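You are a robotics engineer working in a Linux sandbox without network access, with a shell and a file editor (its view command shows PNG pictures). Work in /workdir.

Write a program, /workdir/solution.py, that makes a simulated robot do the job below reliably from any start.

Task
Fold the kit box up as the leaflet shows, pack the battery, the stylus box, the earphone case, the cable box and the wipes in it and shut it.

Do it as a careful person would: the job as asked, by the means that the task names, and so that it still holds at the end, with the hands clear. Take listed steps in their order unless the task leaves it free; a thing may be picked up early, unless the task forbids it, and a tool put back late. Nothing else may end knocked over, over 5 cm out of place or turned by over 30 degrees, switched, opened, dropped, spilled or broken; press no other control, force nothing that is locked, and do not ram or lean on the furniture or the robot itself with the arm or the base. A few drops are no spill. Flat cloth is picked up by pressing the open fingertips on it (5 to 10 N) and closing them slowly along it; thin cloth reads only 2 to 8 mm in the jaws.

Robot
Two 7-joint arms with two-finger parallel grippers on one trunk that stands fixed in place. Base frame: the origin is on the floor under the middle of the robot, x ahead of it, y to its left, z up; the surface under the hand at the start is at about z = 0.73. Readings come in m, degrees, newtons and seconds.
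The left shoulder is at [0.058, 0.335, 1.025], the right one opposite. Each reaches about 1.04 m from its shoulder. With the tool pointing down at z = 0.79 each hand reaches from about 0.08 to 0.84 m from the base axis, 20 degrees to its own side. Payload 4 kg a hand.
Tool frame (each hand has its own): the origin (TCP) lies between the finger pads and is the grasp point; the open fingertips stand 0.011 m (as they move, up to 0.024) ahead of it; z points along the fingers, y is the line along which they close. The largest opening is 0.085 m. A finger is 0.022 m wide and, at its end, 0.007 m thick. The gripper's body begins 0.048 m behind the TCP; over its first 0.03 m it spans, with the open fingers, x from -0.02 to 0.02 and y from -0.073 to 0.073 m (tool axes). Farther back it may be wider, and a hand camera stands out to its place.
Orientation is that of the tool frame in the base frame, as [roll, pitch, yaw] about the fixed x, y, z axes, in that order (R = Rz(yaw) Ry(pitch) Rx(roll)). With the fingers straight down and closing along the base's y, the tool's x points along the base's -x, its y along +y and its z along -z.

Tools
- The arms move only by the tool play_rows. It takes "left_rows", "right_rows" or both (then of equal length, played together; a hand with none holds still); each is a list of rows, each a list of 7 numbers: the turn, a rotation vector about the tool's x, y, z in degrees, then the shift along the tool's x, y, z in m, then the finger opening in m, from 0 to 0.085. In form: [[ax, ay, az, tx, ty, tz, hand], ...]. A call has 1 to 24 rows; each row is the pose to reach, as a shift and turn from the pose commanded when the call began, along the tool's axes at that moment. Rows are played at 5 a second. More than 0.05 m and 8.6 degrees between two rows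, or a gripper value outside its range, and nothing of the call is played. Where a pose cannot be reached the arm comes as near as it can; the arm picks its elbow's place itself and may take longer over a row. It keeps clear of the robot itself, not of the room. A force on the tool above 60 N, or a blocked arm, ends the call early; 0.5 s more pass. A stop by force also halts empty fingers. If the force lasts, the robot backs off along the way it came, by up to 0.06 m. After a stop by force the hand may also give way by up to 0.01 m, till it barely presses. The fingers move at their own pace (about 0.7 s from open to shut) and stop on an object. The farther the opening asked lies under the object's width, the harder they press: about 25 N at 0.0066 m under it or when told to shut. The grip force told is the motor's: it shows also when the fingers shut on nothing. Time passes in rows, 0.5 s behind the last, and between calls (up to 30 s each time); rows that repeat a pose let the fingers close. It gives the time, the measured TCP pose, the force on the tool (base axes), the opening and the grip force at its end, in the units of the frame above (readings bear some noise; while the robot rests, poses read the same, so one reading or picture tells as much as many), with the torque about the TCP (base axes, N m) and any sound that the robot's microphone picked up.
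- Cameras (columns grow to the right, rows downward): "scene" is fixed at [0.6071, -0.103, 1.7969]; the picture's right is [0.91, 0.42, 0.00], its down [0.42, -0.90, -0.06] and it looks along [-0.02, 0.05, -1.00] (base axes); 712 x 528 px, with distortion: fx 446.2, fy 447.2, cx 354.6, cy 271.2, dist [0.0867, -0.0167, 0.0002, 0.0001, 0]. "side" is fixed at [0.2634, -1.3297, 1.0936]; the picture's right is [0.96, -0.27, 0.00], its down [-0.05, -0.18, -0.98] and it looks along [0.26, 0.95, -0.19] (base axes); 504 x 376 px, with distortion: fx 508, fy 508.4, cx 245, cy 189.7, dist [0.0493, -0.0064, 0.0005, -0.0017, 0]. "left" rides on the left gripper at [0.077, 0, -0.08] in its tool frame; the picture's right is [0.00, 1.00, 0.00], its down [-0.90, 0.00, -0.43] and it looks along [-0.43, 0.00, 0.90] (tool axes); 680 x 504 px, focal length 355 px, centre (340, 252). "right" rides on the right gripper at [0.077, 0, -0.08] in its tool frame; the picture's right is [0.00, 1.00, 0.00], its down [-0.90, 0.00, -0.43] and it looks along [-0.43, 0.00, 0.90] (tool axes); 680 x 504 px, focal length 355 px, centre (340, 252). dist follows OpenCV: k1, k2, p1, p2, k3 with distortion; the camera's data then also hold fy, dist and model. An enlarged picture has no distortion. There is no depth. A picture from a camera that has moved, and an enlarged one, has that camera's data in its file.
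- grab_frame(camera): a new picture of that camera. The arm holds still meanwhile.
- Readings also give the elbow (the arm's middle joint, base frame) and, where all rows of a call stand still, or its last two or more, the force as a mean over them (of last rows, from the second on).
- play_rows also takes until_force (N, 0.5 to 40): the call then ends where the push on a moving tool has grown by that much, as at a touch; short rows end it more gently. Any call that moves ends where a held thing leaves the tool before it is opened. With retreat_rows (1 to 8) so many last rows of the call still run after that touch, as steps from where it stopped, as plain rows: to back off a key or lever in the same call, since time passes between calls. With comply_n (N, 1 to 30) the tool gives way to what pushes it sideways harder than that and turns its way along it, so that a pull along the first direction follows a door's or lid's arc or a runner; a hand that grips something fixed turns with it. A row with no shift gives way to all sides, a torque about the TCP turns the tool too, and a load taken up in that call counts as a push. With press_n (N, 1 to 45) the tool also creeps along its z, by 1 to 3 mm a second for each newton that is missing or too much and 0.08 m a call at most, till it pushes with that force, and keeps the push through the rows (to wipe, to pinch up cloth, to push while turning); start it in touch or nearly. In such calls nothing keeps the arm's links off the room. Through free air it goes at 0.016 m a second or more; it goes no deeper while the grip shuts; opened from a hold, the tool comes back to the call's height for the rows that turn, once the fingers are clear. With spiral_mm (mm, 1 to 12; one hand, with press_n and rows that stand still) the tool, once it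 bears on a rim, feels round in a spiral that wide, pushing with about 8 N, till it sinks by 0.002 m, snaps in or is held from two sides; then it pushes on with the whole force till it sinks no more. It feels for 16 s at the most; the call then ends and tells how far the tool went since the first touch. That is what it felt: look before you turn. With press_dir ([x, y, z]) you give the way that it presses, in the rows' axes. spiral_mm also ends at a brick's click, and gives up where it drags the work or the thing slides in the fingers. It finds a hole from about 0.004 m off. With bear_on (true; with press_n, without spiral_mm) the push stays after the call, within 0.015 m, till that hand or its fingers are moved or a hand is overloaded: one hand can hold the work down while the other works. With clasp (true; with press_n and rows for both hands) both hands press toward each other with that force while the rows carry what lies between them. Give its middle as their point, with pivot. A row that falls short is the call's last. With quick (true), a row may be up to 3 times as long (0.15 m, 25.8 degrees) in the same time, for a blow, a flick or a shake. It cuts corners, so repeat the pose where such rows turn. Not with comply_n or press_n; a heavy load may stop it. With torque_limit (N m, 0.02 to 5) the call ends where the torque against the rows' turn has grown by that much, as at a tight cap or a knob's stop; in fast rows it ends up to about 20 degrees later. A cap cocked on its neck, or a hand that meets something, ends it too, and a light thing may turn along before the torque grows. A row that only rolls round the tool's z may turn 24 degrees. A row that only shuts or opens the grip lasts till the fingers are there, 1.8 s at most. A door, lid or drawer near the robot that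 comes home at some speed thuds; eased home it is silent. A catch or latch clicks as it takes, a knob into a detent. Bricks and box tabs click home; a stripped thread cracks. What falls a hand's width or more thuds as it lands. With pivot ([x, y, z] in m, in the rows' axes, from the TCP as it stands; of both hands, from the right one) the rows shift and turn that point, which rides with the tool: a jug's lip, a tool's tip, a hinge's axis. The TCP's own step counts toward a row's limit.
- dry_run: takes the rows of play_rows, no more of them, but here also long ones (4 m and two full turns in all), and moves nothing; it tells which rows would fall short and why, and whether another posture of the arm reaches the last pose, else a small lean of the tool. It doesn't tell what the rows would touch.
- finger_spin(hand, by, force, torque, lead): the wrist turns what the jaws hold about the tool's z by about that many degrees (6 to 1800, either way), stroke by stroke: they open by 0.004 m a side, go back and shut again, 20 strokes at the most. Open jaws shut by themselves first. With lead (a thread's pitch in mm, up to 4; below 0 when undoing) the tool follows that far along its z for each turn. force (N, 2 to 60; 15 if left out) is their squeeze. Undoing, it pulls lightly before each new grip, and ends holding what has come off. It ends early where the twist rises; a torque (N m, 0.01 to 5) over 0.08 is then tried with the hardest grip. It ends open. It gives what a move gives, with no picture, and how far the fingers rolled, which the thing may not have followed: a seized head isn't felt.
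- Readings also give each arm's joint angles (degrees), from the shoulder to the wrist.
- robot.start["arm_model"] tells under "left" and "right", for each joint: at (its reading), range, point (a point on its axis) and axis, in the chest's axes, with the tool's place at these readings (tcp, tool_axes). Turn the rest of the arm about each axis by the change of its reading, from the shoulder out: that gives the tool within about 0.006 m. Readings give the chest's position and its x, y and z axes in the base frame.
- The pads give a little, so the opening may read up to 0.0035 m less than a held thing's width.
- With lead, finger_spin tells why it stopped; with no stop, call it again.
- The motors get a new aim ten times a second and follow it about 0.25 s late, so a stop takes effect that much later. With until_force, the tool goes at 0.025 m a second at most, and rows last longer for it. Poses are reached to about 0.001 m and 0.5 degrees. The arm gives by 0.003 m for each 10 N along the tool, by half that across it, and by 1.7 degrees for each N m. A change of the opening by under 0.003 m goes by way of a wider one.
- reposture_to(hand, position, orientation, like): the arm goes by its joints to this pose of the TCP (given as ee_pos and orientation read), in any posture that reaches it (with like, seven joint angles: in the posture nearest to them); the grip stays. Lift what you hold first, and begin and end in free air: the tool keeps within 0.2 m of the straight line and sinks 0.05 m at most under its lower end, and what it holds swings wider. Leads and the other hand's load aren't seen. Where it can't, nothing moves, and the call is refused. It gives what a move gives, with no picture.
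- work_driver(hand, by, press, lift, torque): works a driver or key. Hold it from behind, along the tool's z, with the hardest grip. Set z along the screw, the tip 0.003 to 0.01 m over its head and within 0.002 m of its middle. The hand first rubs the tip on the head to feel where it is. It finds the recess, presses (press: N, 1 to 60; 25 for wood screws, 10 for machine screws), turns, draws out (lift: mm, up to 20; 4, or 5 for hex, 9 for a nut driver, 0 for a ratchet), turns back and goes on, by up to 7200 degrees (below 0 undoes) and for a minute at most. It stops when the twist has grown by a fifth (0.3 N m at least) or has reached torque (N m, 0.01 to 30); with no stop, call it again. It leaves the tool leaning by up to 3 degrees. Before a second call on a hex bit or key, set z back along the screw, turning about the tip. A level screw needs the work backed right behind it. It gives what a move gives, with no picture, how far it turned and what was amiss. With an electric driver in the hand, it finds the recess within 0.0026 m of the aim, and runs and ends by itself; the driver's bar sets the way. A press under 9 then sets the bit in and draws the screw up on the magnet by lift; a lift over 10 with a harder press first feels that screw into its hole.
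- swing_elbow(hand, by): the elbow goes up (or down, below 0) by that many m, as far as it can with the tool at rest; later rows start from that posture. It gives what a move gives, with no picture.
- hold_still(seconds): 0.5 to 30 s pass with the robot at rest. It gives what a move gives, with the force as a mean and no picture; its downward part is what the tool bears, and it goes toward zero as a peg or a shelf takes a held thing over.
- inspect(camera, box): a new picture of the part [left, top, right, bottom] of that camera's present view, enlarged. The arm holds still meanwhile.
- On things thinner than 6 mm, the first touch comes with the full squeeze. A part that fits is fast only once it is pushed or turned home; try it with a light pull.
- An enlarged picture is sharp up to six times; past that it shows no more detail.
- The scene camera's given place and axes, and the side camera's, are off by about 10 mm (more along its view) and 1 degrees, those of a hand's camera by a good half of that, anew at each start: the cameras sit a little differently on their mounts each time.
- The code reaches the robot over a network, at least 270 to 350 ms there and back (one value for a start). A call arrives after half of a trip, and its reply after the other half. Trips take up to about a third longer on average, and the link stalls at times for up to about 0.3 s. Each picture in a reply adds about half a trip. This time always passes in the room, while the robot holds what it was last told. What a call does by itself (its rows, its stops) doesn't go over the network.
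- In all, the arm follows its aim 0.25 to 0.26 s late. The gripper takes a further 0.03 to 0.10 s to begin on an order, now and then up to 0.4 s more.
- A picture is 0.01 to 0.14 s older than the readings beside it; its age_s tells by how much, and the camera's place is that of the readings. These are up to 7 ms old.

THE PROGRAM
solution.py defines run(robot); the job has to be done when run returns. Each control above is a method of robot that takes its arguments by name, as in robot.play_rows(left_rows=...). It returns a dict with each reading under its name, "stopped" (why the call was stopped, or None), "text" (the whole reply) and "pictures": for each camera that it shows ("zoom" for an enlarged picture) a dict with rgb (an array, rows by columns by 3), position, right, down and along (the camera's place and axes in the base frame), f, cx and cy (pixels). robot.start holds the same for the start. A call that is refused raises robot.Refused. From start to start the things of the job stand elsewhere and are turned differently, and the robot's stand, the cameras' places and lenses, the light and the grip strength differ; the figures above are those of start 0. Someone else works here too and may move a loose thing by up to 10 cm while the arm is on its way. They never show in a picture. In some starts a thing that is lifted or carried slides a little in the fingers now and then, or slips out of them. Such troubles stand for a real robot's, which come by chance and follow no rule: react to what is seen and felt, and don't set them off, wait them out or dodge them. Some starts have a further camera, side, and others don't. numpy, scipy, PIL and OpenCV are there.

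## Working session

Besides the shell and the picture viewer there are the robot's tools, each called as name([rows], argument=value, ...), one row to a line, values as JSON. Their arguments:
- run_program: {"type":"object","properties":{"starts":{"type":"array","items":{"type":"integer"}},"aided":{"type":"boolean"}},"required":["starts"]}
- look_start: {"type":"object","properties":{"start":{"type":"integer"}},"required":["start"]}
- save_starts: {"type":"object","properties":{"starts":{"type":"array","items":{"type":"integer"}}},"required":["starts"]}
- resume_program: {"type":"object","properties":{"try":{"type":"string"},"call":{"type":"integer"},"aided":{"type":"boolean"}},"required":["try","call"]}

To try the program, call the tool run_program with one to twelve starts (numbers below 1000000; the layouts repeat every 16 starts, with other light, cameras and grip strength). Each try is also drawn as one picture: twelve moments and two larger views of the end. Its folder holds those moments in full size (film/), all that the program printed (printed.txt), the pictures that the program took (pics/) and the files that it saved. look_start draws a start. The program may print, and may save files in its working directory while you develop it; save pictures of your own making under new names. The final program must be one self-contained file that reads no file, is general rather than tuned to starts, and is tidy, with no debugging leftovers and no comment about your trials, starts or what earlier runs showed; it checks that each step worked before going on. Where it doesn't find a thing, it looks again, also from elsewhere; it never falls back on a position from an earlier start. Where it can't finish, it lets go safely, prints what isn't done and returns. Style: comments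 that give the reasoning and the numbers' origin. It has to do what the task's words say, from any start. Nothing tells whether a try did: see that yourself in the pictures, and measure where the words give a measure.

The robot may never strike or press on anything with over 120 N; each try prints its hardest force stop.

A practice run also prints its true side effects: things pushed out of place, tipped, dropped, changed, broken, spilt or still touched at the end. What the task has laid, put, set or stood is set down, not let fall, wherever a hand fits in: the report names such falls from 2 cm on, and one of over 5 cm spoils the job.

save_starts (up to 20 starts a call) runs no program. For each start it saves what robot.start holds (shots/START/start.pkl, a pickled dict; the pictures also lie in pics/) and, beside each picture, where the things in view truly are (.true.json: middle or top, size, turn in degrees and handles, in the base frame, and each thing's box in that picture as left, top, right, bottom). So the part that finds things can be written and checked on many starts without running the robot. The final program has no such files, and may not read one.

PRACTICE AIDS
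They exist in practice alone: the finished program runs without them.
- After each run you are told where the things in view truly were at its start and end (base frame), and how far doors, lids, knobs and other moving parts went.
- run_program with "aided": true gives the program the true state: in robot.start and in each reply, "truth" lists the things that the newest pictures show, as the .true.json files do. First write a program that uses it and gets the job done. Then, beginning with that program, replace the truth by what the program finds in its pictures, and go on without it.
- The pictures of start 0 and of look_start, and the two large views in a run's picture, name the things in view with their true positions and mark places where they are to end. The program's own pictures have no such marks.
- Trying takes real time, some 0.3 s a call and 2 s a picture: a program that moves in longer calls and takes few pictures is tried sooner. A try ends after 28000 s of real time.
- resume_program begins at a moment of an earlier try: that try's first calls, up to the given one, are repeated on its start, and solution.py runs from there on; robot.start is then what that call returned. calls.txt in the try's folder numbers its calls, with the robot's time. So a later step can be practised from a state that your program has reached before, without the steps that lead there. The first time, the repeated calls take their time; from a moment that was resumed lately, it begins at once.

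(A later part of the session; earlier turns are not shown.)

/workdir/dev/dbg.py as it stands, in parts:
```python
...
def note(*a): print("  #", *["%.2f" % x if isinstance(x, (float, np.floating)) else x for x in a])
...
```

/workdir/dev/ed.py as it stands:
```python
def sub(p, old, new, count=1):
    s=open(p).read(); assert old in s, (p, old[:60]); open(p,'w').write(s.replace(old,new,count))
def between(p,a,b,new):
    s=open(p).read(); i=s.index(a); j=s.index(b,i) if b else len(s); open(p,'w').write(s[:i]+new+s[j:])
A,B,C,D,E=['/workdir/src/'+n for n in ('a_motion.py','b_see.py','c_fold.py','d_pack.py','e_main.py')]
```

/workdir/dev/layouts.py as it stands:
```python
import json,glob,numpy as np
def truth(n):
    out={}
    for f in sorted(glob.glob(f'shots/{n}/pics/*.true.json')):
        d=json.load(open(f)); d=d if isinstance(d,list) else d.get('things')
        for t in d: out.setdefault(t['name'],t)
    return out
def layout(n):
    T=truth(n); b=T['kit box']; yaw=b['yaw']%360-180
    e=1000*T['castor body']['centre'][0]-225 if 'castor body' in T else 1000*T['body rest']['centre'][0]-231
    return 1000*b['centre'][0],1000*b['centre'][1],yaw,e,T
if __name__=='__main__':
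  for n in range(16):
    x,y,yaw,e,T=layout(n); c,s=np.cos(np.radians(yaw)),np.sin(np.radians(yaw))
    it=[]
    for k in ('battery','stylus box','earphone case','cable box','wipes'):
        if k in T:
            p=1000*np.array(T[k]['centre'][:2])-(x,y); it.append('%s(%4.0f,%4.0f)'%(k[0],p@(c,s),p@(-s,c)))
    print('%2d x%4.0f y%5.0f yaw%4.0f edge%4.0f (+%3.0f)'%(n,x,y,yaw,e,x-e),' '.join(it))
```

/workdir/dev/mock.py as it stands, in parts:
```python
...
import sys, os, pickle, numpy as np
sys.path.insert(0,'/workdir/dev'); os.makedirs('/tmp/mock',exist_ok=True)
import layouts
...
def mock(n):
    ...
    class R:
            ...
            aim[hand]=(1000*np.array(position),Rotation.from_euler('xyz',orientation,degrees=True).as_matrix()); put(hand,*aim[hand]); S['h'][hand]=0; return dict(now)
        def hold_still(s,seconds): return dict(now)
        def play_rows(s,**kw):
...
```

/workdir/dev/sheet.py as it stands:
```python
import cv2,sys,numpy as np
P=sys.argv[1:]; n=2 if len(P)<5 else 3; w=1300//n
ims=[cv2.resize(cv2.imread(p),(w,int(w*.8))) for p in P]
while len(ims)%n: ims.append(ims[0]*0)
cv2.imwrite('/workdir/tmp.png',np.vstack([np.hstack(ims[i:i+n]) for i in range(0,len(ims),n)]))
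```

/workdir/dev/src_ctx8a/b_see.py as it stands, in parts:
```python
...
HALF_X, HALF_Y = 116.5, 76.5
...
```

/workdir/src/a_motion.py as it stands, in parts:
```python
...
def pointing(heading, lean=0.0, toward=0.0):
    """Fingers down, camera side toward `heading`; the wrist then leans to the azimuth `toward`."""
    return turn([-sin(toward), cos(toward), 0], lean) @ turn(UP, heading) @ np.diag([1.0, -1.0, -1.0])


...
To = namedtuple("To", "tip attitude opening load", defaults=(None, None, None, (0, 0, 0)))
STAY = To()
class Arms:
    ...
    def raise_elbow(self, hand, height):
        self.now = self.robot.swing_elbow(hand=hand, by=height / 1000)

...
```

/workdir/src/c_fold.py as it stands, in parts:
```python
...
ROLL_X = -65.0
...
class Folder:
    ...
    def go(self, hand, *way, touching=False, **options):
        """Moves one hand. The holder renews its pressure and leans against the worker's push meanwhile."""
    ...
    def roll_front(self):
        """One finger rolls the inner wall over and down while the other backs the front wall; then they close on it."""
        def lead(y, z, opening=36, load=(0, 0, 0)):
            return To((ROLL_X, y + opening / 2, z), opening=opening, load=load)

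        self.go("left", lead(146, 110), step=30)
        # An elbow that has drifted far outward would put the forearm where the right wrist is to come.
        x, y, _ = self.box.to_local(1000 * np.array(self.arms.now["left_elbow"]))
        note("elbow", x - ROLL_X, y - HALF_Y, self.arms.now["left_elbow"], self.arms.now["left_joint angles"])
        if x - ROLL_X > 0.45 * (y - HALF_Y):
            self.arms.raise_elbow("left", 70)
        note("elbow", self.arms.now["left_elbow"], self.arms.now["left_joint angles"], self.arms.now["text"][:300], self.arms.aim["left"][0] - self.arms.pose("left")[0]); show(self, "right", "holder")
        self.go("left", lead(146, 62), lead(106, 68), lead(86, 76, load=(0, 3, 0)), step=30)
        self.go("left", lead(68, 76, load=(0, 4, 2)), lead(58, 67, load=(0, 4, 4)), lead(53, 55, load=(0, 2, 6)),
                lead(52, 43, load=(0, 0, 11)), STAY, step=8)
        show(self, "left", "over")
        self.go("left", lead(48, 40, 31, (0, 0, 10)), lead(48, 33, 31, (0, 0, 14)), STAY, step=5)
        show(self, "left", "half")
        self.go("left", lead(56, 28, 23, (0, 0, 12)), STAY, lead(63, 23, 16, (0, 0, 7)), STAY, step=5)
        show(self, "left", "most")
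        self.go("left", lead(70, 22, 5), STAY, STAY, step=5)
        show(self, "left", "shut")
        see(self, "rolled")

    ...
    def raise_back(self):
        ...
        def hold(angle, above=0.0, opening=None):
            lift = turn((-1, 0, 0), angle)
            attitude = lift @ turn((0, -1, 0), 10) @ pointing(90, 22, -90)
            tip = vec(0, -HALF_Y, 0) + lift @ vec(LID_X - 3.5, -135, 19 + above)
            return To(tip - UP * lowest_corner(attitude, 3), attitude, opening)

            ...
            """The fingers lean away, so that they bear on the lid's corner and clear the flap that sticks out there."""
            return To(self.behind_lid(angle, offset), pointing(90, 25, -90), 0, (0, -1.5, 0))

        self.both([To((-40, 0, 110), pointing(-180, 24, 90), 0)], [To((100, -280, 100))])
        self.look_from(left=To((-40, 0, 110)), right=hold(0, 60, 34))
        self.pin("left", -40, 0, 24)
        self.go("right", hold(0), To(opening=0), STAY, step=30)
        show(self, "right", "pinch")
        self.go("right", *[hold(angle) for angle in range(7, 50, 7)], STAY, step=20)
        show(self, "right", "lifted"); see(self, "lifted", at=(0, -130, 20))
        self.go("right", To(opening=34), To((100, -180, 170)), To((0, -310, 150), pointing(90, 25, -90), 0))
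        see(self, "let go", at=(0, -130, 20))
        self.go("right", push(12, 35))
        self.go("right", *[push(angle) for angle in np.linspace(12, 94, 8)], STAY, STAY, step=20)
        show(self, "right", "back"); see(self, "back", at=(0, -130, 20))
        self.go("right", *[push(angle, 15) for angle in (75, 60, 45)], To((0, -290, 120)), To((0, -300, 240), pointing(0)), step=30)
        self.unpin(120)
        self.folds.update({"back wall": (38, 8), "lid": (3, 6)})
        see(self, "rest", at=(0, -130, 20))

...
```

```bash
cd /workdir && grep -E "lifted|let go|back|rest" runs/044_start211/log.txt | cut -c1-170; ls runs/043_start211/film; ls runs/043_start211; grep -n "" runs/043_start211/calls.txt | sed -n '160,182p'; grep -h -E "lifted [A-Z]| back [A-Z]| rest [A-Z]" runs/042_*/log.txt | grep -oE "(lifted|back|rest)|[LR]BE=[0-9]+" | tr '\n' ' '
```

```text
== raise the back wall t370
lifted r [ 108.9 -153.3  109. ] F [ 0.9 -2.5 -1.5] w3.3  t388
    lifted BW=42 FW=89 IW=92 LW=99 LID=8 RBE=101 RFE=90 RS=90 WT=88 err [-1.  2.] 0.5
    let go BW=11 FW=89 IW=92 LFE=90 TF=62 RBE=101 RFE=90 RS=90 WT=88 err [-1.  2.] 0.5
back r [  0.9 -72.1 167.4] F [-0.6 -1.1 -0.5] w0.1  t400
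    back BW=87 FW=89 IW=92 LID=10 TF=62 RBE=101 RFE=90 RS=90 WT=88 err [-1.  2.] 0.5
    rest BW=36 FW=89 IW=92 LFE=90 TF=62 RBE=101 RFE=90 RS=90 WT=88 err [-1.  3.] 0.5
00_0s.png
01_33s.png
02_58s.png
03_96s.png
04_140s.png
05_205s.png
06_258s.png
07_359s.png
08_495s.png
09_646s.png
10_721s.png
11_762s.png
calls.txt
film
film.png
joints.txt
log.txt
pics
printed.txt
solution.py
stage_crease_the_lids_flaps.pkl
stage_find_the_blank.pkl
stage_fold_up_the_sides_and_ears.pkl
stage_pack_the_things.pkl
stage_raise_the_back_wall.pkl
stage_raise_the_front_wall.pkl
stage_roll_and_lock_the_front_wall.pkl
stage_shut_the_lid.pkl
stage_square_up_the_box.pkl
160:160 345.1 s grab_frame
161:161 345.6 s grab_frame
162:162 348.8 s play_rows
163:163 350.4 s play_rows
164:164 351.9 s play_rows
165:165 354.5 s play_rows
166:166 356.0 s play_rows
167:167 358.8 s play_rows
168:168 360.5 s play_rows
169:169 364.1 s play_rows
170:170 366.4 s play_rows
171:171 366.8 s grab_frame
172:172 368.4 s play_rows
173:173 370.0 s play_rows
174:174 374.6 s play_rows
175:175 378.0 s play_rows
176:176 378.3 s inspect
177:177 378.9 s grab_frame
178:178 379.4 s grab_frame
179:179 381.6 s play_rows
180:180 383.0 s play_rows
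181:181 385.7 s play_rows
182:182 388.1 s play_rows
lifted RBE=93 back RBE=93 rest RBE=93 lifted RBE=102 back RBE=102 rest RBE=102 lifted RBE=102 back RBE=102 rest RBE=102 lifted RBE=101 back RBE=101 rest RBE=101 lifted RBE=101 back RBE=101 rest RBE=101 lifted RBE=101 back RBE=101 rest RBE=101 lifted RBE=93 back RBE=93 rest RBE=93 lifted RBE=101 back RBE=101 rest RBE=101 lifted RBE=102 back RBE=102 rest RBE=102 lifted RBE=94 back RBE=94 rest RBE=94 lifted RBE=100 back RBE=100 rest RBE=100 lifted RBE=101 back RBE=101 rest RBE=101 
```

```bash
cd /workdir && cat > /tmp/p3.py <<'EOF'
import sys; sys.path.insert(0,'/workdir/dev')
from ed import *
between(C,'        note("elbow", x - ROLL_X','        self.go("left", lead(146, 62)','''        note("elbow", (x - ROLL_X) / (y - HALF_Y))
        if x - ROLL_X > 0.5 * (y - HALF_Y):
            self.arms.raise_elbow("left", 70)
''')
sub(C,'pointing(90, 22, -90)','pointing(90, 27, -90)')
sub(C,'for angle in range(7, 50, 7)], STAY, step=20)','for angle in range(6, 61, 6)], STAY, STAY, step=20)')
sub(C,'To((100, -180, 170)), To((0, -310, 150)','To((100, -160, 185)), To((60, -260, 185)), To((0, -310, 150)')
sub(C,'np.linspace(12, 94, 8)], STAY, STAY, step=20)','np.linspace(12, 94, 8)], STAY, STAY, step=14)')
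sub('/workdir/dev/mock.py',"        def hold_still","        def swing_elbow(s,hand,by): return dict(now)\n        def hold_still")
EOF
python3 /tmp/p3.py; dev/mk full; python3 dev/mock.py | cut -c1-260; python3 dev/res.py runs/043_start211 raise_the_back 3
```

```text
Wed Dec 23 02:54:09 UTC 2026
0 The box is folded, packed and shut. 441s crease the lid close 10
1 The box is folded, packed and shut. 455s crease the lid close 4
2 The box is folded, packed and shut. 449s crease the lid close 9
3 The box is folded, packed and shut. 445s crease the lid close 9
4 The box is folded, packed and shut. 434s crease the lid close 9
5 The box is folded, packed and shut. 428s crease the lid close 10
6 The box is folded, packed and shut. 426s crease the lid close 9
7 The box is folded, packed and shut. 427s crease the lid close 9
8 The box is folded, packed and shut. 426s crease the lid close 9
9 The box is folded, packed and shut. 430s crease the lid close 10
10 The box is folded, packed and shut. 431s crease the lid close 10
11 The box is folded, packed and shut. 428s crease the lid close 9
12 The box is folded, packed and shut. 449s pack the thing left lean 20
13 The box is folded, packed and shut. 440s crease the lid close 10
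14 The box is folded, packed and shut. 444s crease the lid close 10
15 The box is folded, packed and shut. 425s crease the lid close 9
runs/043_start211/stage_raise_the_back_wall.pkl time 370.0 call ['173', '370.0', 's', 'play_rows']
```

resume_program(try="043_start211", call=173, aided=true)

```text
start 211: the program ran to its end; ended at 627 s after 155 calls; force stops 0; side effects: none; picture: runs/051_start211/film.png
truly, at the start (base frame, m): kit box middle [0.402, -0.209, 0.731], turned -166.0 degrees; battery middle [0.549, 0.173, 0.739], turned -103.0 degrees; kit box inside top [0.403, -0.211, 0.733], turned -166.0 degrees; stylus box middle [0.253, 0.014, 0.738], turned -166.0 degrees; earphone case middle [0.331, 0.02, 0.739], turned 11.0 degrees; cable box middle [0.418, 0.169, 0.739], turned -90.0 degrees; wipes middle [0.529, 0.039, 0.738], turned 27.0 degrees; castor body middle [0.424, 0.268, 0.757], turned -90.0 degrees; body rest middle [0.43, 0.268, 0.745], turned -90.0 degrees; kit box left side middle [0.537, -0.175, 0.731], turned to 0.0 degrees (shut 90.0, open 0.0); leaflet middle [0.715, -0.159, 0.863], turned -93.0 degrees; kit box left back ear middle [0.561, -0.271, 0.731], turned to 0.0 degrees (shut 90.0, open 0.0); kit box back wall middle [0.426, -0.306, 0.731], turned to -0.0 degrees (shut 90.0, open 0.0); kit box left front ear middle [0.512, -0.077, 0.731], turned to -0.0 degrees (shut 90.0, open 0.0); grey castor wheel middle [0.283, 0.208, 0.739], turned -90.0 degrees; kit box front wall middle [0.378, -0.113, 0.731], turned to -0.0 degrees (shut 90.0, open 0.0)
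truly, at the end (base frame, m): kit box middle [0.449, -0.172, 0.731], turned -177.0 degrees; battery middle [0.398, -0.206, 0.742], turned -88.0 degrees; kit box inside top [0.449, -0.173, 0.733], turned -177.0 degrees; stylus box middle [0.5, -0.21, 0.741], turned -87.0 degrees; earphone case middle [0.385, -0.151, 0.742], turned 2.0 degrees; cable box middle [0.511, -0.156, 0.742], turned -177.0 degrees; wipes middle [0.447, -0.149, 0.741], turned 2.0 degrees; kit box wall top middle [0.446, -0.098, 0.777], turned to 85.7 degrees (shut 90.0, open 0.0); kit box front wall middle [0.445, -0.095, 0.754], turned to 89.4 degrees (shut 90.0, open 0.0); kit box inner wall middle [0.446, -0.102, 0.755], turned to 93.3 degrees (shut 90.0, open 0.0); kit box lid flap middle [0.446, -0.106, 0.752], turned to 85.6 degrees (shut 90.0, open 0.0); kit box lid middle [0.449, -0.178, 0.773], turned to 94.2 degrees (shut 90.0, open 0.0); kit box back wall middle [0.452, -0.249, 0.754], turned to 88.4 degrees (shut 90.0, open 0.0); kit box left lid wing middle [0.559, -0.171, 0.756], turned to 95.8 degrees (shut 90.0, open 0.0); kit box right lid wing middle [0.339, -0.181, 0.756], turned to 95.4 degrees (shut 90.0, open 0.0); kit box left side middle [0.565, -0.167, 0.754], turned to 89.5 degrees (shut 90.0, open 0.0)
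truly, parts that move: kit box left side turns from 90 (shut) to 0 (open) degrees: 0 at the start, 0 to 89.5 on the way, 89.5 at the end; kit box left back ear turns from 90 (shut) to 0 (open) degrees: 0 at the start, 0 to 100.4 on the way, 89.5 at the end; kit box back wall turns from 90 (shut) to 0 (open) degrees: -0 at the start, -0 to 91 on the way, 88.4 at the end; kit box left front ear turns from 90 (shut) to 0 (open) degrees: -0 at the start, -0 to 89.6 on the way, 89.6 at the end; kit box front wall turns from 90 (shut) to 0 (open) degrees: -0 at the start, -0 to 89.9 on the way, 89.4 at the end; kit box lid flap turns from 90 (shut) to 0 (open) degrees: 61.9 at the start, 61.6 to 109.5 on the way, 85.6 at the end; kit box lid turns from 90 (shut) to 0 (open) degrees: 0 at the start, -2.6 to 94.2 on the way, 94.2 at the end; kit box right lid wing turns from 90 (shut) to 0 (open) degrees: 95.5 at the start, 95.4 to 95.5 on the way, 95.4 at the end
```

```bash
cd /workdir && dev/last | sed -E 's/(LS|RS|LFE|RFE|LBE|RBE|FW|WT|IW)=[0-9]+ ?//g' | grep -v "# find" | cut -c1-130 | head -64; head -14 runs/051_start211/joints.txt
```

```text
== runs/051_start211
== raise the back wall t370
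  # measure 249.30 0.00 0.41 -5.37 0.10
     measured err [-1.5  3.1] -0.2 at [ 449. -174.] 2.4
pin l [-39.3   1.3   1.4] F [ 3.4 -2.5 19.3] w0.1  t383
pinch r [ 108.  -211.1   14.9] F [-0.5  0.2  0.3] w2.7  t386
lifted r [ 108.6 -130.8  119.7] F [-1.2 -1.7 -0.1] w2.7  t389
    lifted BW=50 LW=99 LID=10 err [-1.  2.] 0.5
    let go BW=14 TF=62 err [-1.  3.] 0.5
back r [ -0.5 -70.4 167.6] F [-0.5 -1.3 -0.6] w0.0  t402
    back BW=87 LID=10 TF=62 err [-1.  3.] 0.5
    rest BW=38 TF=62 RW=96 err [-1.  4.] 0.5
== pack the things t411
  # measure 151.47 0.00 -0.81 1.98 0.16
     measured err [-0.5  1.9] 0.4 at [ 449. -173.] 2.5
  # plan battery left -193.25 -177.46 0
     battery err [0.2 1.3] 0.2 z 0.739 tilt 0
grip l [127.8 334.4   6.7] F [ 0.1 -0.7 -0.3] w44.0  t446
  # aim 127.81 336.32
STOP stopped in row 1 (left hand): the held thing left the tool; the commanded pose is now the measured one
     battery err [1.4 0.2] 2.1 z 0.75 tilt 13
  # plan battery left -21.08 2.54 0
     battery err [ 9.4 -3.1] 1.9 z 0.75 tilt 13
grip l [ 54.6 329.9   3.9] F [-0.1  0.6  0.8] w45.0  t465
  # aim 54.80 330.21
  # held 95.12 4.60 -0.82 -0.29
down l [-47.4 -30.2   5.7] F [-1.  -0.2  2.4] w45.0  t474
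     battery err [1.2 1.3] -0.0 z 0.742 tilt 0
  # lies battery -53.26 -31.07 -0.49
  # plan stylus box left -76.56 2.54 0
     stylus box err [-1.1  1.7] 0.4 z 0.738 tilt 0
grip l [-188.1  205.7    4.5] F [-0.1  0.1 -0.1] w23.4  t486
  # aim -188.29 204.44
  # held 87.29 -0.15 -1.09 0.05
down l [ 38.2 -39.    7. ] F [1.  0.5 4.4] w23.4  t497
     stylus box err [0.8 1. ] 0.4 z 0.741 tilt 0
  # lies stylus box 47.88 -40.30 0.03
  # plan earphone case left -79.78 -87.46 0
     earphone case err [-0.7  1.7] 0.6 z 0.739 tilt 0
grip l [-109.7  195.6    4.6] F [-0.1  0.4 -0.1] w42.0  t510
  # aim -108.37 196.20
  # held 168.79 -3.46 -1.18 2.33
down l [-63.3  22.4   4.9] F [-0.3  0.6  0.4] w42.0  t519
     earphone case err [-1.   2.4] -0.1 z 0.742 tilt 0
  # lies earphone case -62.75 22.28 -0.49
  # plan cable box left 0.05 -87.46 0
     cable box err [0.  0.8] 0.1 z 0.739 tilt 0
grip l [-16.1 342.8   4.6] F [-0.2 -0.1 -0.4] w38.2  t531
  # aim -15.51 342.08
  # held 176.85 -1.92 1.74 0.33
down l [62.5 14.9  5.5] F [ 0.3 -0.1  0.5] w38.2  t542
     cable box err [-1.2 -1.5] 0.3 z 0.742 tilt 0
  # lies cable box 63.32 15.57 0.11
  # plan wipes left -63.38 -87.46 0
     wipes err [-0.4  1.4] 0.2 z 0.738 tilt 0
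grip l [ 91.1 205.7   6.3] F [-0.2 -0.3 -0.6] w39.8  t556
  # aim 90.04 206.67
  # held 200.91 -4.44 1.06 0.31
down l [-1.2 22.   7.1] F [ 0.6  1.  -1. ] w39.8  t565
     wipes err [-1.3 -1.4] -0.5 z 0.741 tilt 0
  # lies wipes -0.18 25.30 -0.08
  # measure 151.44 0.00 0.02 -0.03 -0.01
     measured err [-0.6  0.9] 0.4 at [ 449. -173.] 2.5
== shut the lid t574
374.4 [ 11.  63. -74.  91.  66.  52.  82.] [-27.  41. -24.  88.  19.  54.  -1.]
377.9 [ 11.  63. -74.  91.  66.  51.  82.] [-57.  62. -64.  92.  32.  51.  88.]
381.5 [ 14.  71. -65.  93.  77.  42.  76.] [-57.  62. -64.  92.  32.  51.  88.]
382.9 [ 14.  71. -65.  93.  77.  42.  76.] [-57.  62. -64.  92.  32.  51.  88.]
385.6 [ 14.  71. -65.  93.  77.  43.  76.] [-56.  68. -60.  93.  35.  46.  89.]
388.8 [ 14.  71. -65.  93.  77.  43.  75.] [  6.  44. -31.  94.  58.  71.  36.]
393.7 [ 14.  71. -65.  93.  77.  43.  75.] [-65.  46. -52.  89.  13.  69. 107.]
395.7 [ 14.  71. -65.  93.  77.  43.  75.] [-61.  57. -45.  96.  19.  52. 106.]
401.4 [ 14.  71. -65.  93.  77.  42.  75.] [-46.  35. -56. 107.   5.  50.  84.]
402.4 [ 14.  71. -65.  93.  77.  42.  75.] [-46.  35. -56. 107.   5.  50.  84.]
408.2 [ 14.  71. -65.  93.  77.  42.  75.] [-37.  21. -23.  93.   9.  68.  13.]
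409.4 [ 14.  71. -65.  93.  77.  42.  76.] [-37.  21. -24.  93.   9.  68.  13.]
411.2 [ 11.  63. -75.  89.  65.  53.  83.] [-37.  21. -24.  93.   9.  68.  13.]
413.3 [ 11.  55. -84.  78.  55.  68.  90.] [-37.  21. -24.  93.   9.  68.  13.]
```

```bash
cd /workdir && sed -n '/== pack/,$p' runs/043_start211/log.txt | grep -v "# find" | cut -c1-130 | head -14; for d in runs/043_* runs/042_*; do echo $d $(sed -n '/== pack/,/== shut/p' $d/log.txt | grep -c "left the tool") $(sed -n '/== pack/,/== shut/p' $d/log.txt | grep -c "plan"); done | tr '\n' ';'; grep -n "" runs/051_start211/calls.txt | sed -n '200,232p' | tr '\n' ';'; ls runs/051_start211/pics | head -40 | grep png | tr '\n' ' '
```

```text
== pack the things t407
  # measure 136.08 0.00 -0.97 2.00 0.23
  # lies battery 117.09 338.82 -15.89
  # lies stylus box -185.86 194.34 -78.94
  # lies earphone case -108.23 196.92 8.02
  # lies cable box -13.99 341.94 87.75
  # lies wipes 90.61 205.28 23.98
  # plan battery left -193.28 -177.39 0
grip l [116.1 340.7   5.6] F [-0.  -0.8  0.1] w44.1  t443
  # aim 115.60 338.90
  # held 195.94 -3.56 1.32 -0.08
down l [-59.6 -30.1   6.9] F [ 0.3 -0.3  3.4] w44.1  t456
  # lies battery -56.97 -31.71 -0.15
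  # plan stylus box left -76.32 2.61 0
runs/043_start208 0 5;runs/043_start209 0 5;runs/043_start210 0 0;runs/043_start211 0 11;runs/043_start214 0 6;runs/043_start217 1 6;runs/043_start218 0 5;runs/043_start219 0 7;runs/043_start220 1 10;runs/043_start221 0 5;runs/043_start222 0 5;runs/043_start223 0 5;runs/042_start109 0 5;runs/042_start122 0 5;runs/042_start124 0 12;runs/042_start138 0 10;runs/042_start19 0 5;runs/042_start20 0 7;runs/042_start21 0 6;runs/042_start22 0 9;runs/042_start23 0 5;runs/042_start24 0 5;runs/042_start27 0 5;runs/042_start28 0 5;200:200 428.0 s reposture_to;201:201 429.0 s play_rows;202:202 429.4 s inspect;203:203 430.2 s inspect;204:204 430.7 s grab_frame;205:205 431.2 s grab_frame;206:206 437.5 s play_rows;207:207 438.7 s play_rows;208:208 440.7 s play_rows;209:209 441.1 s grab_frame;210:210 443.1 s play_rows;211:211 445.0 s play_rows;212:212 446.4 s play_rows;213:213 448.8 s play_rows;214:214 450.1 s play_rows;215:215 451.1 s play_rows;216:216 452.9 s play_rows;217:217 453.3 s grab_frame;218:218 458.4 s play_rows;219:219 459.4 s play_rows;220:220 459.8 s grab_frame;221:221 461.7 s play_rows;222:222 463.6 s play_rows;223:223 465.0 s play_rows;224:224 466.8 s play_rows;225:225 469.5 s play_rows;226:226 469.9 s grab_frame;227:227 471.7 s play_rows;228:228 473.6 s play_rows;229:229 475.5 s play_rows;230:230 475.9 s grab_frame;231:231 479.0 s play_rows;232:232 480.0 s play_rows;213_scene.png 216_zoom.png 217_left.png 218_right.png 223_scene.png 224_zoom.png 226_zoom.png 230_zoom.png 235_zoom.png 242_zoom.png 243_zoom.png 244_left.png 245_right.png 250_left.png 258_left.png 261_left.png 268_left.png 272_left.png 275_left.png 283_left.png 
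```

```bash
cd /workdir/runs/051_start211/pics; python3 /workdir/dev/sheet.py 250_left.png 258_left.png 261_left.png 268_left.png
```

```text
(no output)
```

View /workdir/tmp.png

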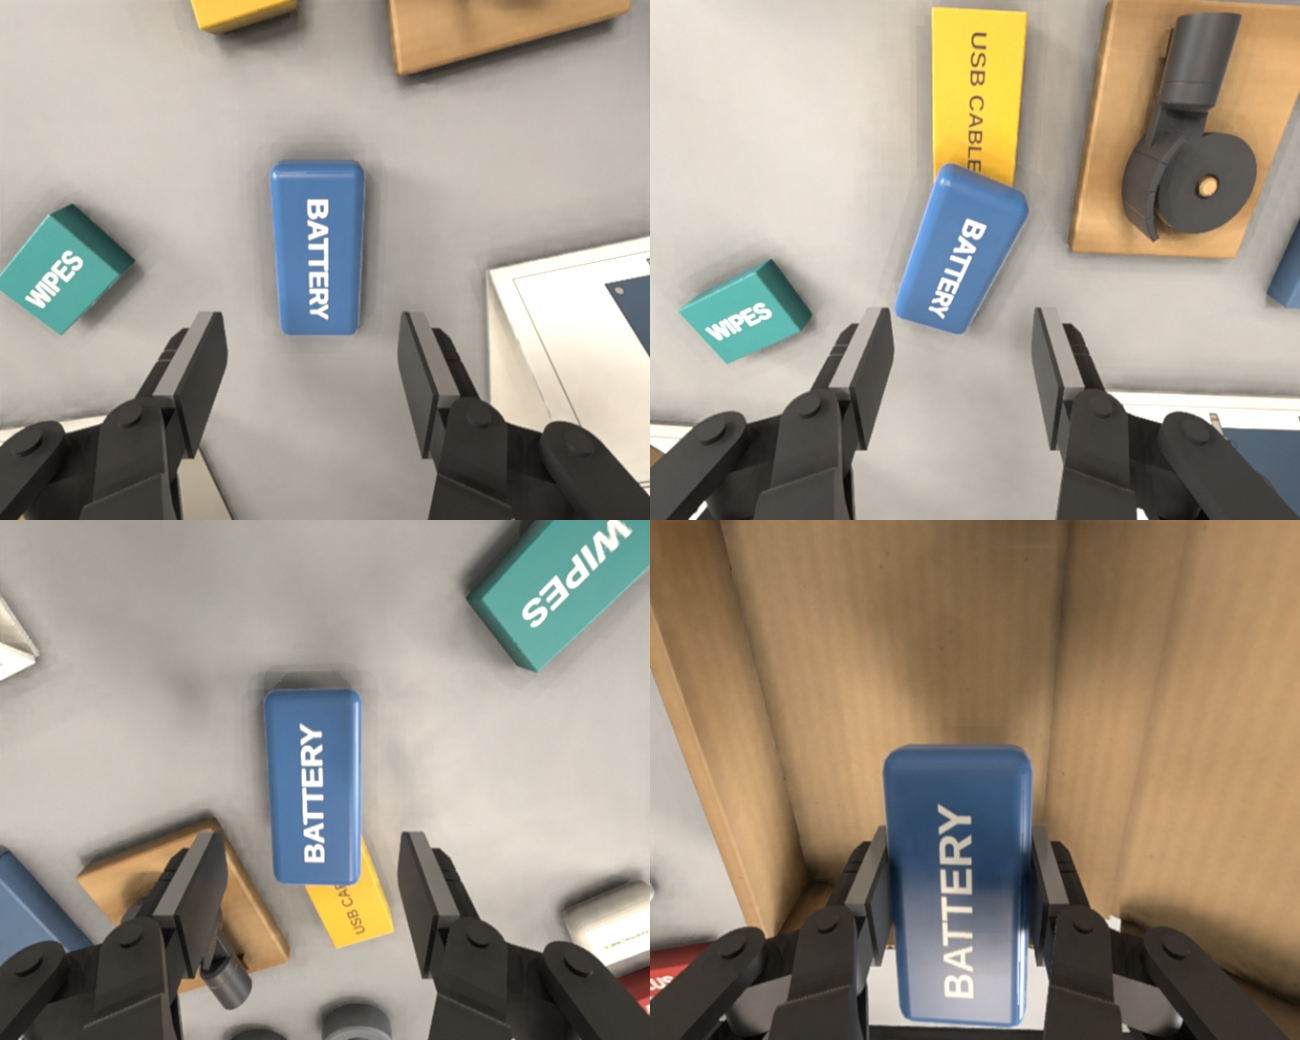

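```bash
cd /workdir && sed -n '/== shut/,$p' runs/051_start211/log.txt | sed -E 's/(LS|RS|LFE|RFE|LBE|RBE|FW|WT|IW)=[0-9]+ ?//g' | cut -c1-110 | tail -32; cp -r src dev/src_ctx9a; dev/mk quiet
```

```text
== shut the lid t574
  # measure 135.04 0.00 0.07 -0.08 0.20
     measured err [-0.7  1. ] 0.2 at [ 449. -173.] 2.7
cup r [ -0.4 -51.4  34.5] F [ 0.4 -0.9  1.7] w85.4  t598
    l [-0.1 87.8 24.9] F [0.1 0.3 0.1] w60.2  t598
    cup BW=91 LID=56 TF=62 err [ 0. -0.] -0.6
clamp r [ -1.7 -39.2  33.3] F [ 0.9 -2.8  0.8] w86.1  t600
    l [ 0.1 88.9 24.6] F [-0.1  2.9 -0.5] w60.2  t600
    clamp BW=91 LID=62 TF=62 err [-1.  1.] -0.6
tuck r [ -0.7 -37.7  34.2] F [ 0.2 -3.1  1.5] w86.3  t605
    l [ 0.2 69.2 61.7] F [-0.2  5.1  0. ] w60.2  t605
    tuck BW=85 LID=73 TF=110 err [1. 5.] 0.2
    tuck BW=85 LID=73 TF=110 err [1. 5.] 0.2
in r [ -1.  -34.2  35.6] F [ 0.7 -3.8  7. ] w86.3  t608
    l [-0.5 75.2 45.8] F [ 0.1  5.2 -4.1] w60.2  t608
    in BW=87 LID=81 TF=106 err [1. 5.] 0.2
    in BW=88 LID=82 TF=94 err [0. 4.] -0.6
home r [ -2.4 -33.6  33.4] F [ 0.5 -4.1  9. ] w86.9  t613
    l [-0.2 88.9 26.8] F [-0.4  3.  -0.1] w60.2  t613
    home BW=91 LID=92 TF=88 err [-1.  1.] -0.6
STOP stopped in row 4 (right hand): the held thing left the tool; the commanded pose is now the measured one
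off r [ -1.6 -33.7  35.1] F [ 0.2 -2.2  1. ] w85.6 stopped in row 4 (right hand): t615
    off BW=91 LID=92 TF=88 err [0. 1.] 0.2
    end LW=96 LID=94 TF=86 RW=95 err [0. 1.] -0.1
    end LW=96 LID=94 TF=86 RW=95 err [0. 1.] -0.1
  # shut 653.85 0.00 0.00 0.00 0.06 0.97
The box is folded, packed and shut.
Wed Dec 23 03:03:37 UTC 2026
```

run_program(starts=[224,225,226,227,228,229,231,232,233,236,237,239])

```text
start 224: the program ran to its end; ended at 603 s after 292 calls; force stops 0; side effects: none; picture: runs/052_start224/film.png
truly, at the start (base frame, m): kit box middle [0.548, -0.18, 0.731], turned -161.0 degrees; battery middle [0.438, 0.074, 0.739], turned -85.0 degrees; kit box inside top [0.548, -0.181, 0.733], turned -161.0 degrees; stylus box middle [0.464, 0.147, 0.738], turned 72.0 degrees; earphone case middle [0.611, 0.062, 0.739], turned -70.0 degrees; cable box middle [0.592, 0.156, 0.739], turned -15.0 degrees; wipes middle [0.698, 0.207, 0.738], turned 10.0 degrees; kit box right side middle [0.416, -0.224, 0.731], turned to 0.0 degrees (shut 90.0, open 0.0); kit box right back ear middle [0.447, -0.317, 0.731], turned to 0.0 degrees (shut 90.0, open 0.0); kit box back wall middle [0.579, -0.274, 0.731], turned to -0.0 degrees (shut 90.0, open 0.0); kit box right front ear middle [0.384, -0.127, 0.731], turned to -0.0 degrees (shut 90.0, open 0.0); kit box front wall middle [0.516, -0.085, 0.731], turned to -0.0 degrees (shut 90.0, open 0.0); kit box right lid wing middle [0.488, -0.407, 0.731], turned to 0.0 degrees (shut 90.0, open 0.0); kit box lid middle [0.609, -0.363, 0.731], turned to 0.0 degrees (shut 90.0, open 0.0); kit box wall top middle [0.508, -0.061, 0.731], turned to -0.0 degrees (shut 90.0, open 0.0); kit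 box inner wall middle [0.5, -0.037, 0.731], turned to 0.0 degrees (shut 90.0, open 0.0)
truly, at the end (base frame, m): kit box middle [0.523, -0.155, 0.731], turned -180.0 degrees; battery middle [0.471, -0.188, 0.742], turned -89.0 degrees; kit box inside top [0.523, -0.157, 0.733], turned -180.0 degrees; stylus box middle [0.576, -0.196, 0.741], turned 90.0 degrees; earphone case middle [0.458, -0.13, 0.742], turned 1.0 degrees; cable box middle [0.586, -0.138, 0.742], turned 1.0 degrees; wipes middle [0.523, -0.133, 0.741], turned 1.0 degrees; kit box wall top middle [0.523, -0.082, 0.777], turned to 89.7 degrees (shut 90.0, open 0.0); kit box front wall middle [0.523, -0.079, 0.754], turned to 89.3 degrees (shut 90.0, open 0.0); kit box lid flap middle [0.523, -0.09, 0.758], turned to 87.1 degrees (shut 90.0, open 0.0); kit box inner wall middle [0.523, -0.086, 0.755], turned to 89.4 degrees (shut 90.0, open 0.0); kit box right front ear middle [0.435, -0.083, 0.754], turned to 89.6 degrees (shut 90.0, open 0.0); kit box left front ear middle [0.611, -0.081, 0.754], turned to 89.6 degrees (shut 90.0, open 0.0); kit box lid middle [0.524, -0.162, 0.776], turned to 92.4 degrees (shut 90.0, open 0.0); kit box right lid wing middle [0.413, -0.16, 0.759], turned to 95.7 degrees (shut 90.0, open 0.0); kit box left lid wing middle [0.634, -0.159, 0.759], turned to 95.9 degrees (shut 90.0, open 0.0)
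truly, parts that move: kit box right side turns from 90 (shut) to 0 (open) degrees: 0 at the start, 0 to 145.8 on the way, 89.5 at the end; kit box right back ear turns from 90 (shut) to 0 (open) degrees: 0 at the start, -25 to 172 on the way, 96.8 at the end; kit box back wall turns from 90 (shut) to 0 (open) degrees: -0 at the start, -0.1 to 90.7 on the way, 87.6 at the end; kit box right front ear turns from 90 (shut) to 0 (open) degrees: -0 at the start, -25.1 to 172 on the way, 89.6 at the end; kit box front wall turns from 90 (shut) to 0 (open) degrees: -0 at the start, -0.1 to 91.8 on the way, 89.3 at the end; kit box right lid wing turns from 90 (shut) to 0 (open) degrees: 0 at the start, 0 to 172 on the way, 95.7 at the end; kit box lid turns from 90 (shut) to 0 (open) degrees: 0 at the start, -2.4 to 92.4 on the way, 92.4 at the end; kit box wall top turns from 90 (shut) to 0 (open) degrees: -0 at the start, -0 to 93.9 on the way, 89.7 at the end

start 225: the program ran to its end; ended at 611 s after 285 calls; force stops 0; side effects: none; picture: runs/052_start225/film.png
truly, at the start (base frame, m): kit box middle [0.535, -0.252, 0.731], turned 165.0 degrees; battery middle [0.443, 0.028, 0.739], turned 66.0 degrees; kit box inside top [0.535, -0.254, 0.733], turned 165.0 degrees; stylus box middle [0.377, 0.149, 0.738], turned 180.0 degrees; earphone case middle [0.556, -0.008, 0.739], turned -96.0 degrees; cable box middle [0.512, 0.112, 0.739], turned -97.0 degrees; wipes middle [0.659, -0.013, 0.738], turned -2.0 degrees; castor body middle [0.574, 0.218, 0.757], turned -90.0 degrees; grey castor wheel middle [0.433, 0.158, 0.739], turned -90.0 degrees; body rest middle [0.58, 0.218, 0.745], turned -90.0 degrees; grey castor wheel middle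 [0.433, 0.242, 0.739], turned -90.0 degrees; castor stem middle [0.433, 0.315, 0.758], turned -90.0 degrees; kit box right side middle [0.401, -0.217, 0.731], turned to 0.0 degrees (shut 90.0, open 0.0); kit box back wall middle [0.51, -0.348, 0.731], turned to -0.0 degrees (shut 90.0, open 0.0); brake disc middle [0.417, 0.358, 0.752], turned -90.0 degrees; kit box right back ear middle [0.376, -0.312, 0.731], turned to 0.0 degrees (shut 90.0, open 0.0)
truly, at the end (base frame, m): kit box middle [0.525, -0.221, 0.731], turned -179.0 degrees; battery middle [0.471, -0.257, 0.742], turned 91.0 degrees; kit box inside top [0.525, -0.223, 0.733], turned -179.0 degrees; stylus box middle [0.575, -0.26, 0.741], turned 91.0 degrees; earphone case middle [0.463, -0.199, 0.742], turned -179.0 degrees; cable box middle [0.588, -0.203, 0.742], turned -179.0 degrees; wipes middle [0.525, -0.198, 0.741], turned 1.0 degrees; kit box wall top middle [0.524, -0.148, 0.777], turned to 89.0 degrees (shut 90.0, open 0.0); kit box front wall middle [0.524, -0.144, 0.754], turned to 89.3 degrees (shut 90.0, open 0.0); kit box inner wall middle [0.524, -0.152, 0.755], turned to 90.1 degrees (shut 90.0, open 0.0); kit box lid flap middle [0.524, -0.155, 0.752], turned to 87.0 degrees (shut 90.0, open 0.0); kit box left front ear middle [0.612, -0.146, 0.754], turned to 89.6 degrees (shut 90.0, open 0.0); kit box right front ear middle [0.436, -0.149, 0.754], turned to 89.6 degrees (shut 90.0, open 0.0); kit box lid middle [0.525, -0.227, 0.773], turned to 93.1 degrees (shut 90.0, open 0.0); kit box back wall middle [0.527, -0.298, 0.754], turned to 89.6 degrees (shut 90.0, open 0.0); kit box left lid wing middle [0.636, -0.222, 0.756], turned to 95.7 degrees (shut 90.0, open 0.0)
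truly, parts that move: kit box right side turns from 90 (shut) to 0 (open) degrees: 0 at the start, 0 to 147.4 on the way, 89.5 at the end; kit box back wall turns from 90 (shut) to 0 (open) degrees: -0 at the start, -0.1 to 90.8 on the way, 89.6 at the end; kit box right back ear turns from 90 (shut) to 0 (open) degrees: 0 at the start, -28.6 to 172 on the way, 99.2 at the end; kit box right lid wing turns from 90 (shut) to 0 (open) degrees: 0 at the start, 0 to 172 on the way, 95.6 at the end; kit box lid turns from 90 (shut) to 0 (open) degrees: 0 at the start, -2.4 to 93.1 on the way, 93.1 at the end; kit box lid flap turns from 90 (shut) to 0 (open) degrees: 0 at the start, 0 to 117.3 on the way, 87 at the end; kit box inner wall turns from 90 (shut) to 0 (open) degrees: 0 at the start, -5.2 to 127.4 on the way, 90.1 at the end; kit box left lid wing turns from 90 (shut) to 0 (open) degrees: 0 at the start, 0 to 172 on the way, 95.7 at the end

start 226: the program ran to its end; ended at 639 s after 319 calls; force stops 0; side effects: none; picture: runs/052_start226/film.png
truly, at the start (base frame, m): kit box middle [0.407, -0.14, 0.731], turned -155.0 degrees; battery middle [0.31, 0.117, 0.739], turned -88.0 degrees; kit box inside top [0.408, -0.142, 0.733], turned -155.0 degrees; stylus box middle [0.223, 0.148, 0.738], turned -166.0 degrees; earphone case middle [0.438, 0.104, 0.739], turned -79.0 degrees; cable box middle [0.442, 0.207, 0.739], turned 49.0 degrees; wipes middle [0.531, 0.131, 0.738], turned -159.0 degrees; kit box left side middle [0.533, -0.082, 0.731], turned to 0.0 degrees (shut 90.0, open 0.0); kit box left back ear middle [0.575, -0.171, 0.731], turned to 0.0 degrees (shut 90.0, open 0.0); castor body middle [0.424, 0.368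, 0.757], turned -90.0 degrees; kit box back wall middle [0.449, -0.23, 0.731], turned to 0.0 degrees (shut 90.0, open 0.0); leaflet middle [0.712, 0.032, 0.863], turned -89.0 degrees; body rest middle [0.43, 0.368, 0.745], turned -90.0 degrees; kit box left front ear middle [0.491, 0.011, 0.731], turned to 0.0 degrees (shut 90.0, open 0.0); kit box left lid wing middle [0.607, -0.264, 0.731], turned to 0.0 degrees (shut 90.0, open 0.0); kit box front wall middle [0.365, -0.05, 0.731], turned to -0.0 degrees (shut 90.0, open 0.0)
truly, at the end (base frame, m): kit box middle [0.454, -0.112, 0.731], turned -179.0 degrees; battery middle [0.402, -0.148, 0.742], turned -88.0 degrees; kit box inside top [0.454, -0.114, 0.733], turned -179.0 degrees; stylus box middle [0.505, -0.154, 0.741], turned 91.0 degrees; earphone case middle [0.39, -0.091, 0.742], turned 1.0 degrees; cable box middle [0.517, -0.095, 0.742], turned 1.0 degrees; wipes middle [0.453, -0.089, 0.741], turned -179.0 degrees; kit box wall top middle [0.453, -0.039, 0.777], turned to 87.9 degrees (shut 90.0, open 0.0); kit box front wall middle [0.453, -0.035, 0.754], turned to 89.3 degrees (shut 90.0, open 0.0); kit box lid flap middle [0.453, -0.047, 0.759], turned to 87.0 degrees (shut 90.0, open 0.0); kit box inner wall middle [0.453, -0.042, 0.755], turned to 91.2 degrees (shut 90.0, open 0.0); kit box right front ear middle [0.364, -0.04, 0.754], turned to 89.6 degrees (shut 90.0, open 0.0); kit box left front ear middle [0.541, -0.038, 0.754], turned to 89.6 degrees (shut 90.0, open 0.0); kit box lid middle [0.454, -0.119, 0.777], turned to 92.5 degrees (shut 90.0, open 0.0); kit box right lid wing middle [0.343, -0.118, 0.76], turned to 95.2 degrees (shut 90.0, open 0.0); kit box back wall middle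 [0.455, -0.19, 0.754], turned to 87.2 degrees (shut 90.0, open 0.0)
truly, parts that move: kit box left side turns from 90 (shut) to 0 (open) degrees: 0 at the start, 0 to 146.7 on the way, 89.5 at the end; kit box left back ear turns from 90 (shut) to 0 (open) degrees: 0 at the start, -27 to 172 on the way, 90.7 at the end; kit box back wall turns from 90 (shut) to 0 (open) degrees: 0 at the start, -0.2 to 90.8 on the way, 87.2 at the end; kit box left front ear turns from 90 (shut) to 0 (open) degrees: 0 at the start, -27.1 to 172 on the way, 89.6 at the end; kit box left lid wing turns from 90 (shut) to 0 (open) degrees: 0 at the start, 0 to 172 on the way, 95.9 at the end; kit box front wall turns from 90 (shut) to 0 (open) degrees: -0 at the start, -0.2 to 91.5 on the way, 89.3 at the end; kit box right lid wing turns from 90 (shut) to 0 (open) degrees: 0 at the start, 0 to 172 on the way, 95.2 at the end; kit box lid flap turns from 90 (shut) to 0 (open) degrees: 0 at the start, 0 to 121.7 on the way, 87 at the end

start 227: the program ran to its end; ended at 606 s after 306 calls; force stops 0; side effects: none; picture: runs/052_start227/film.png
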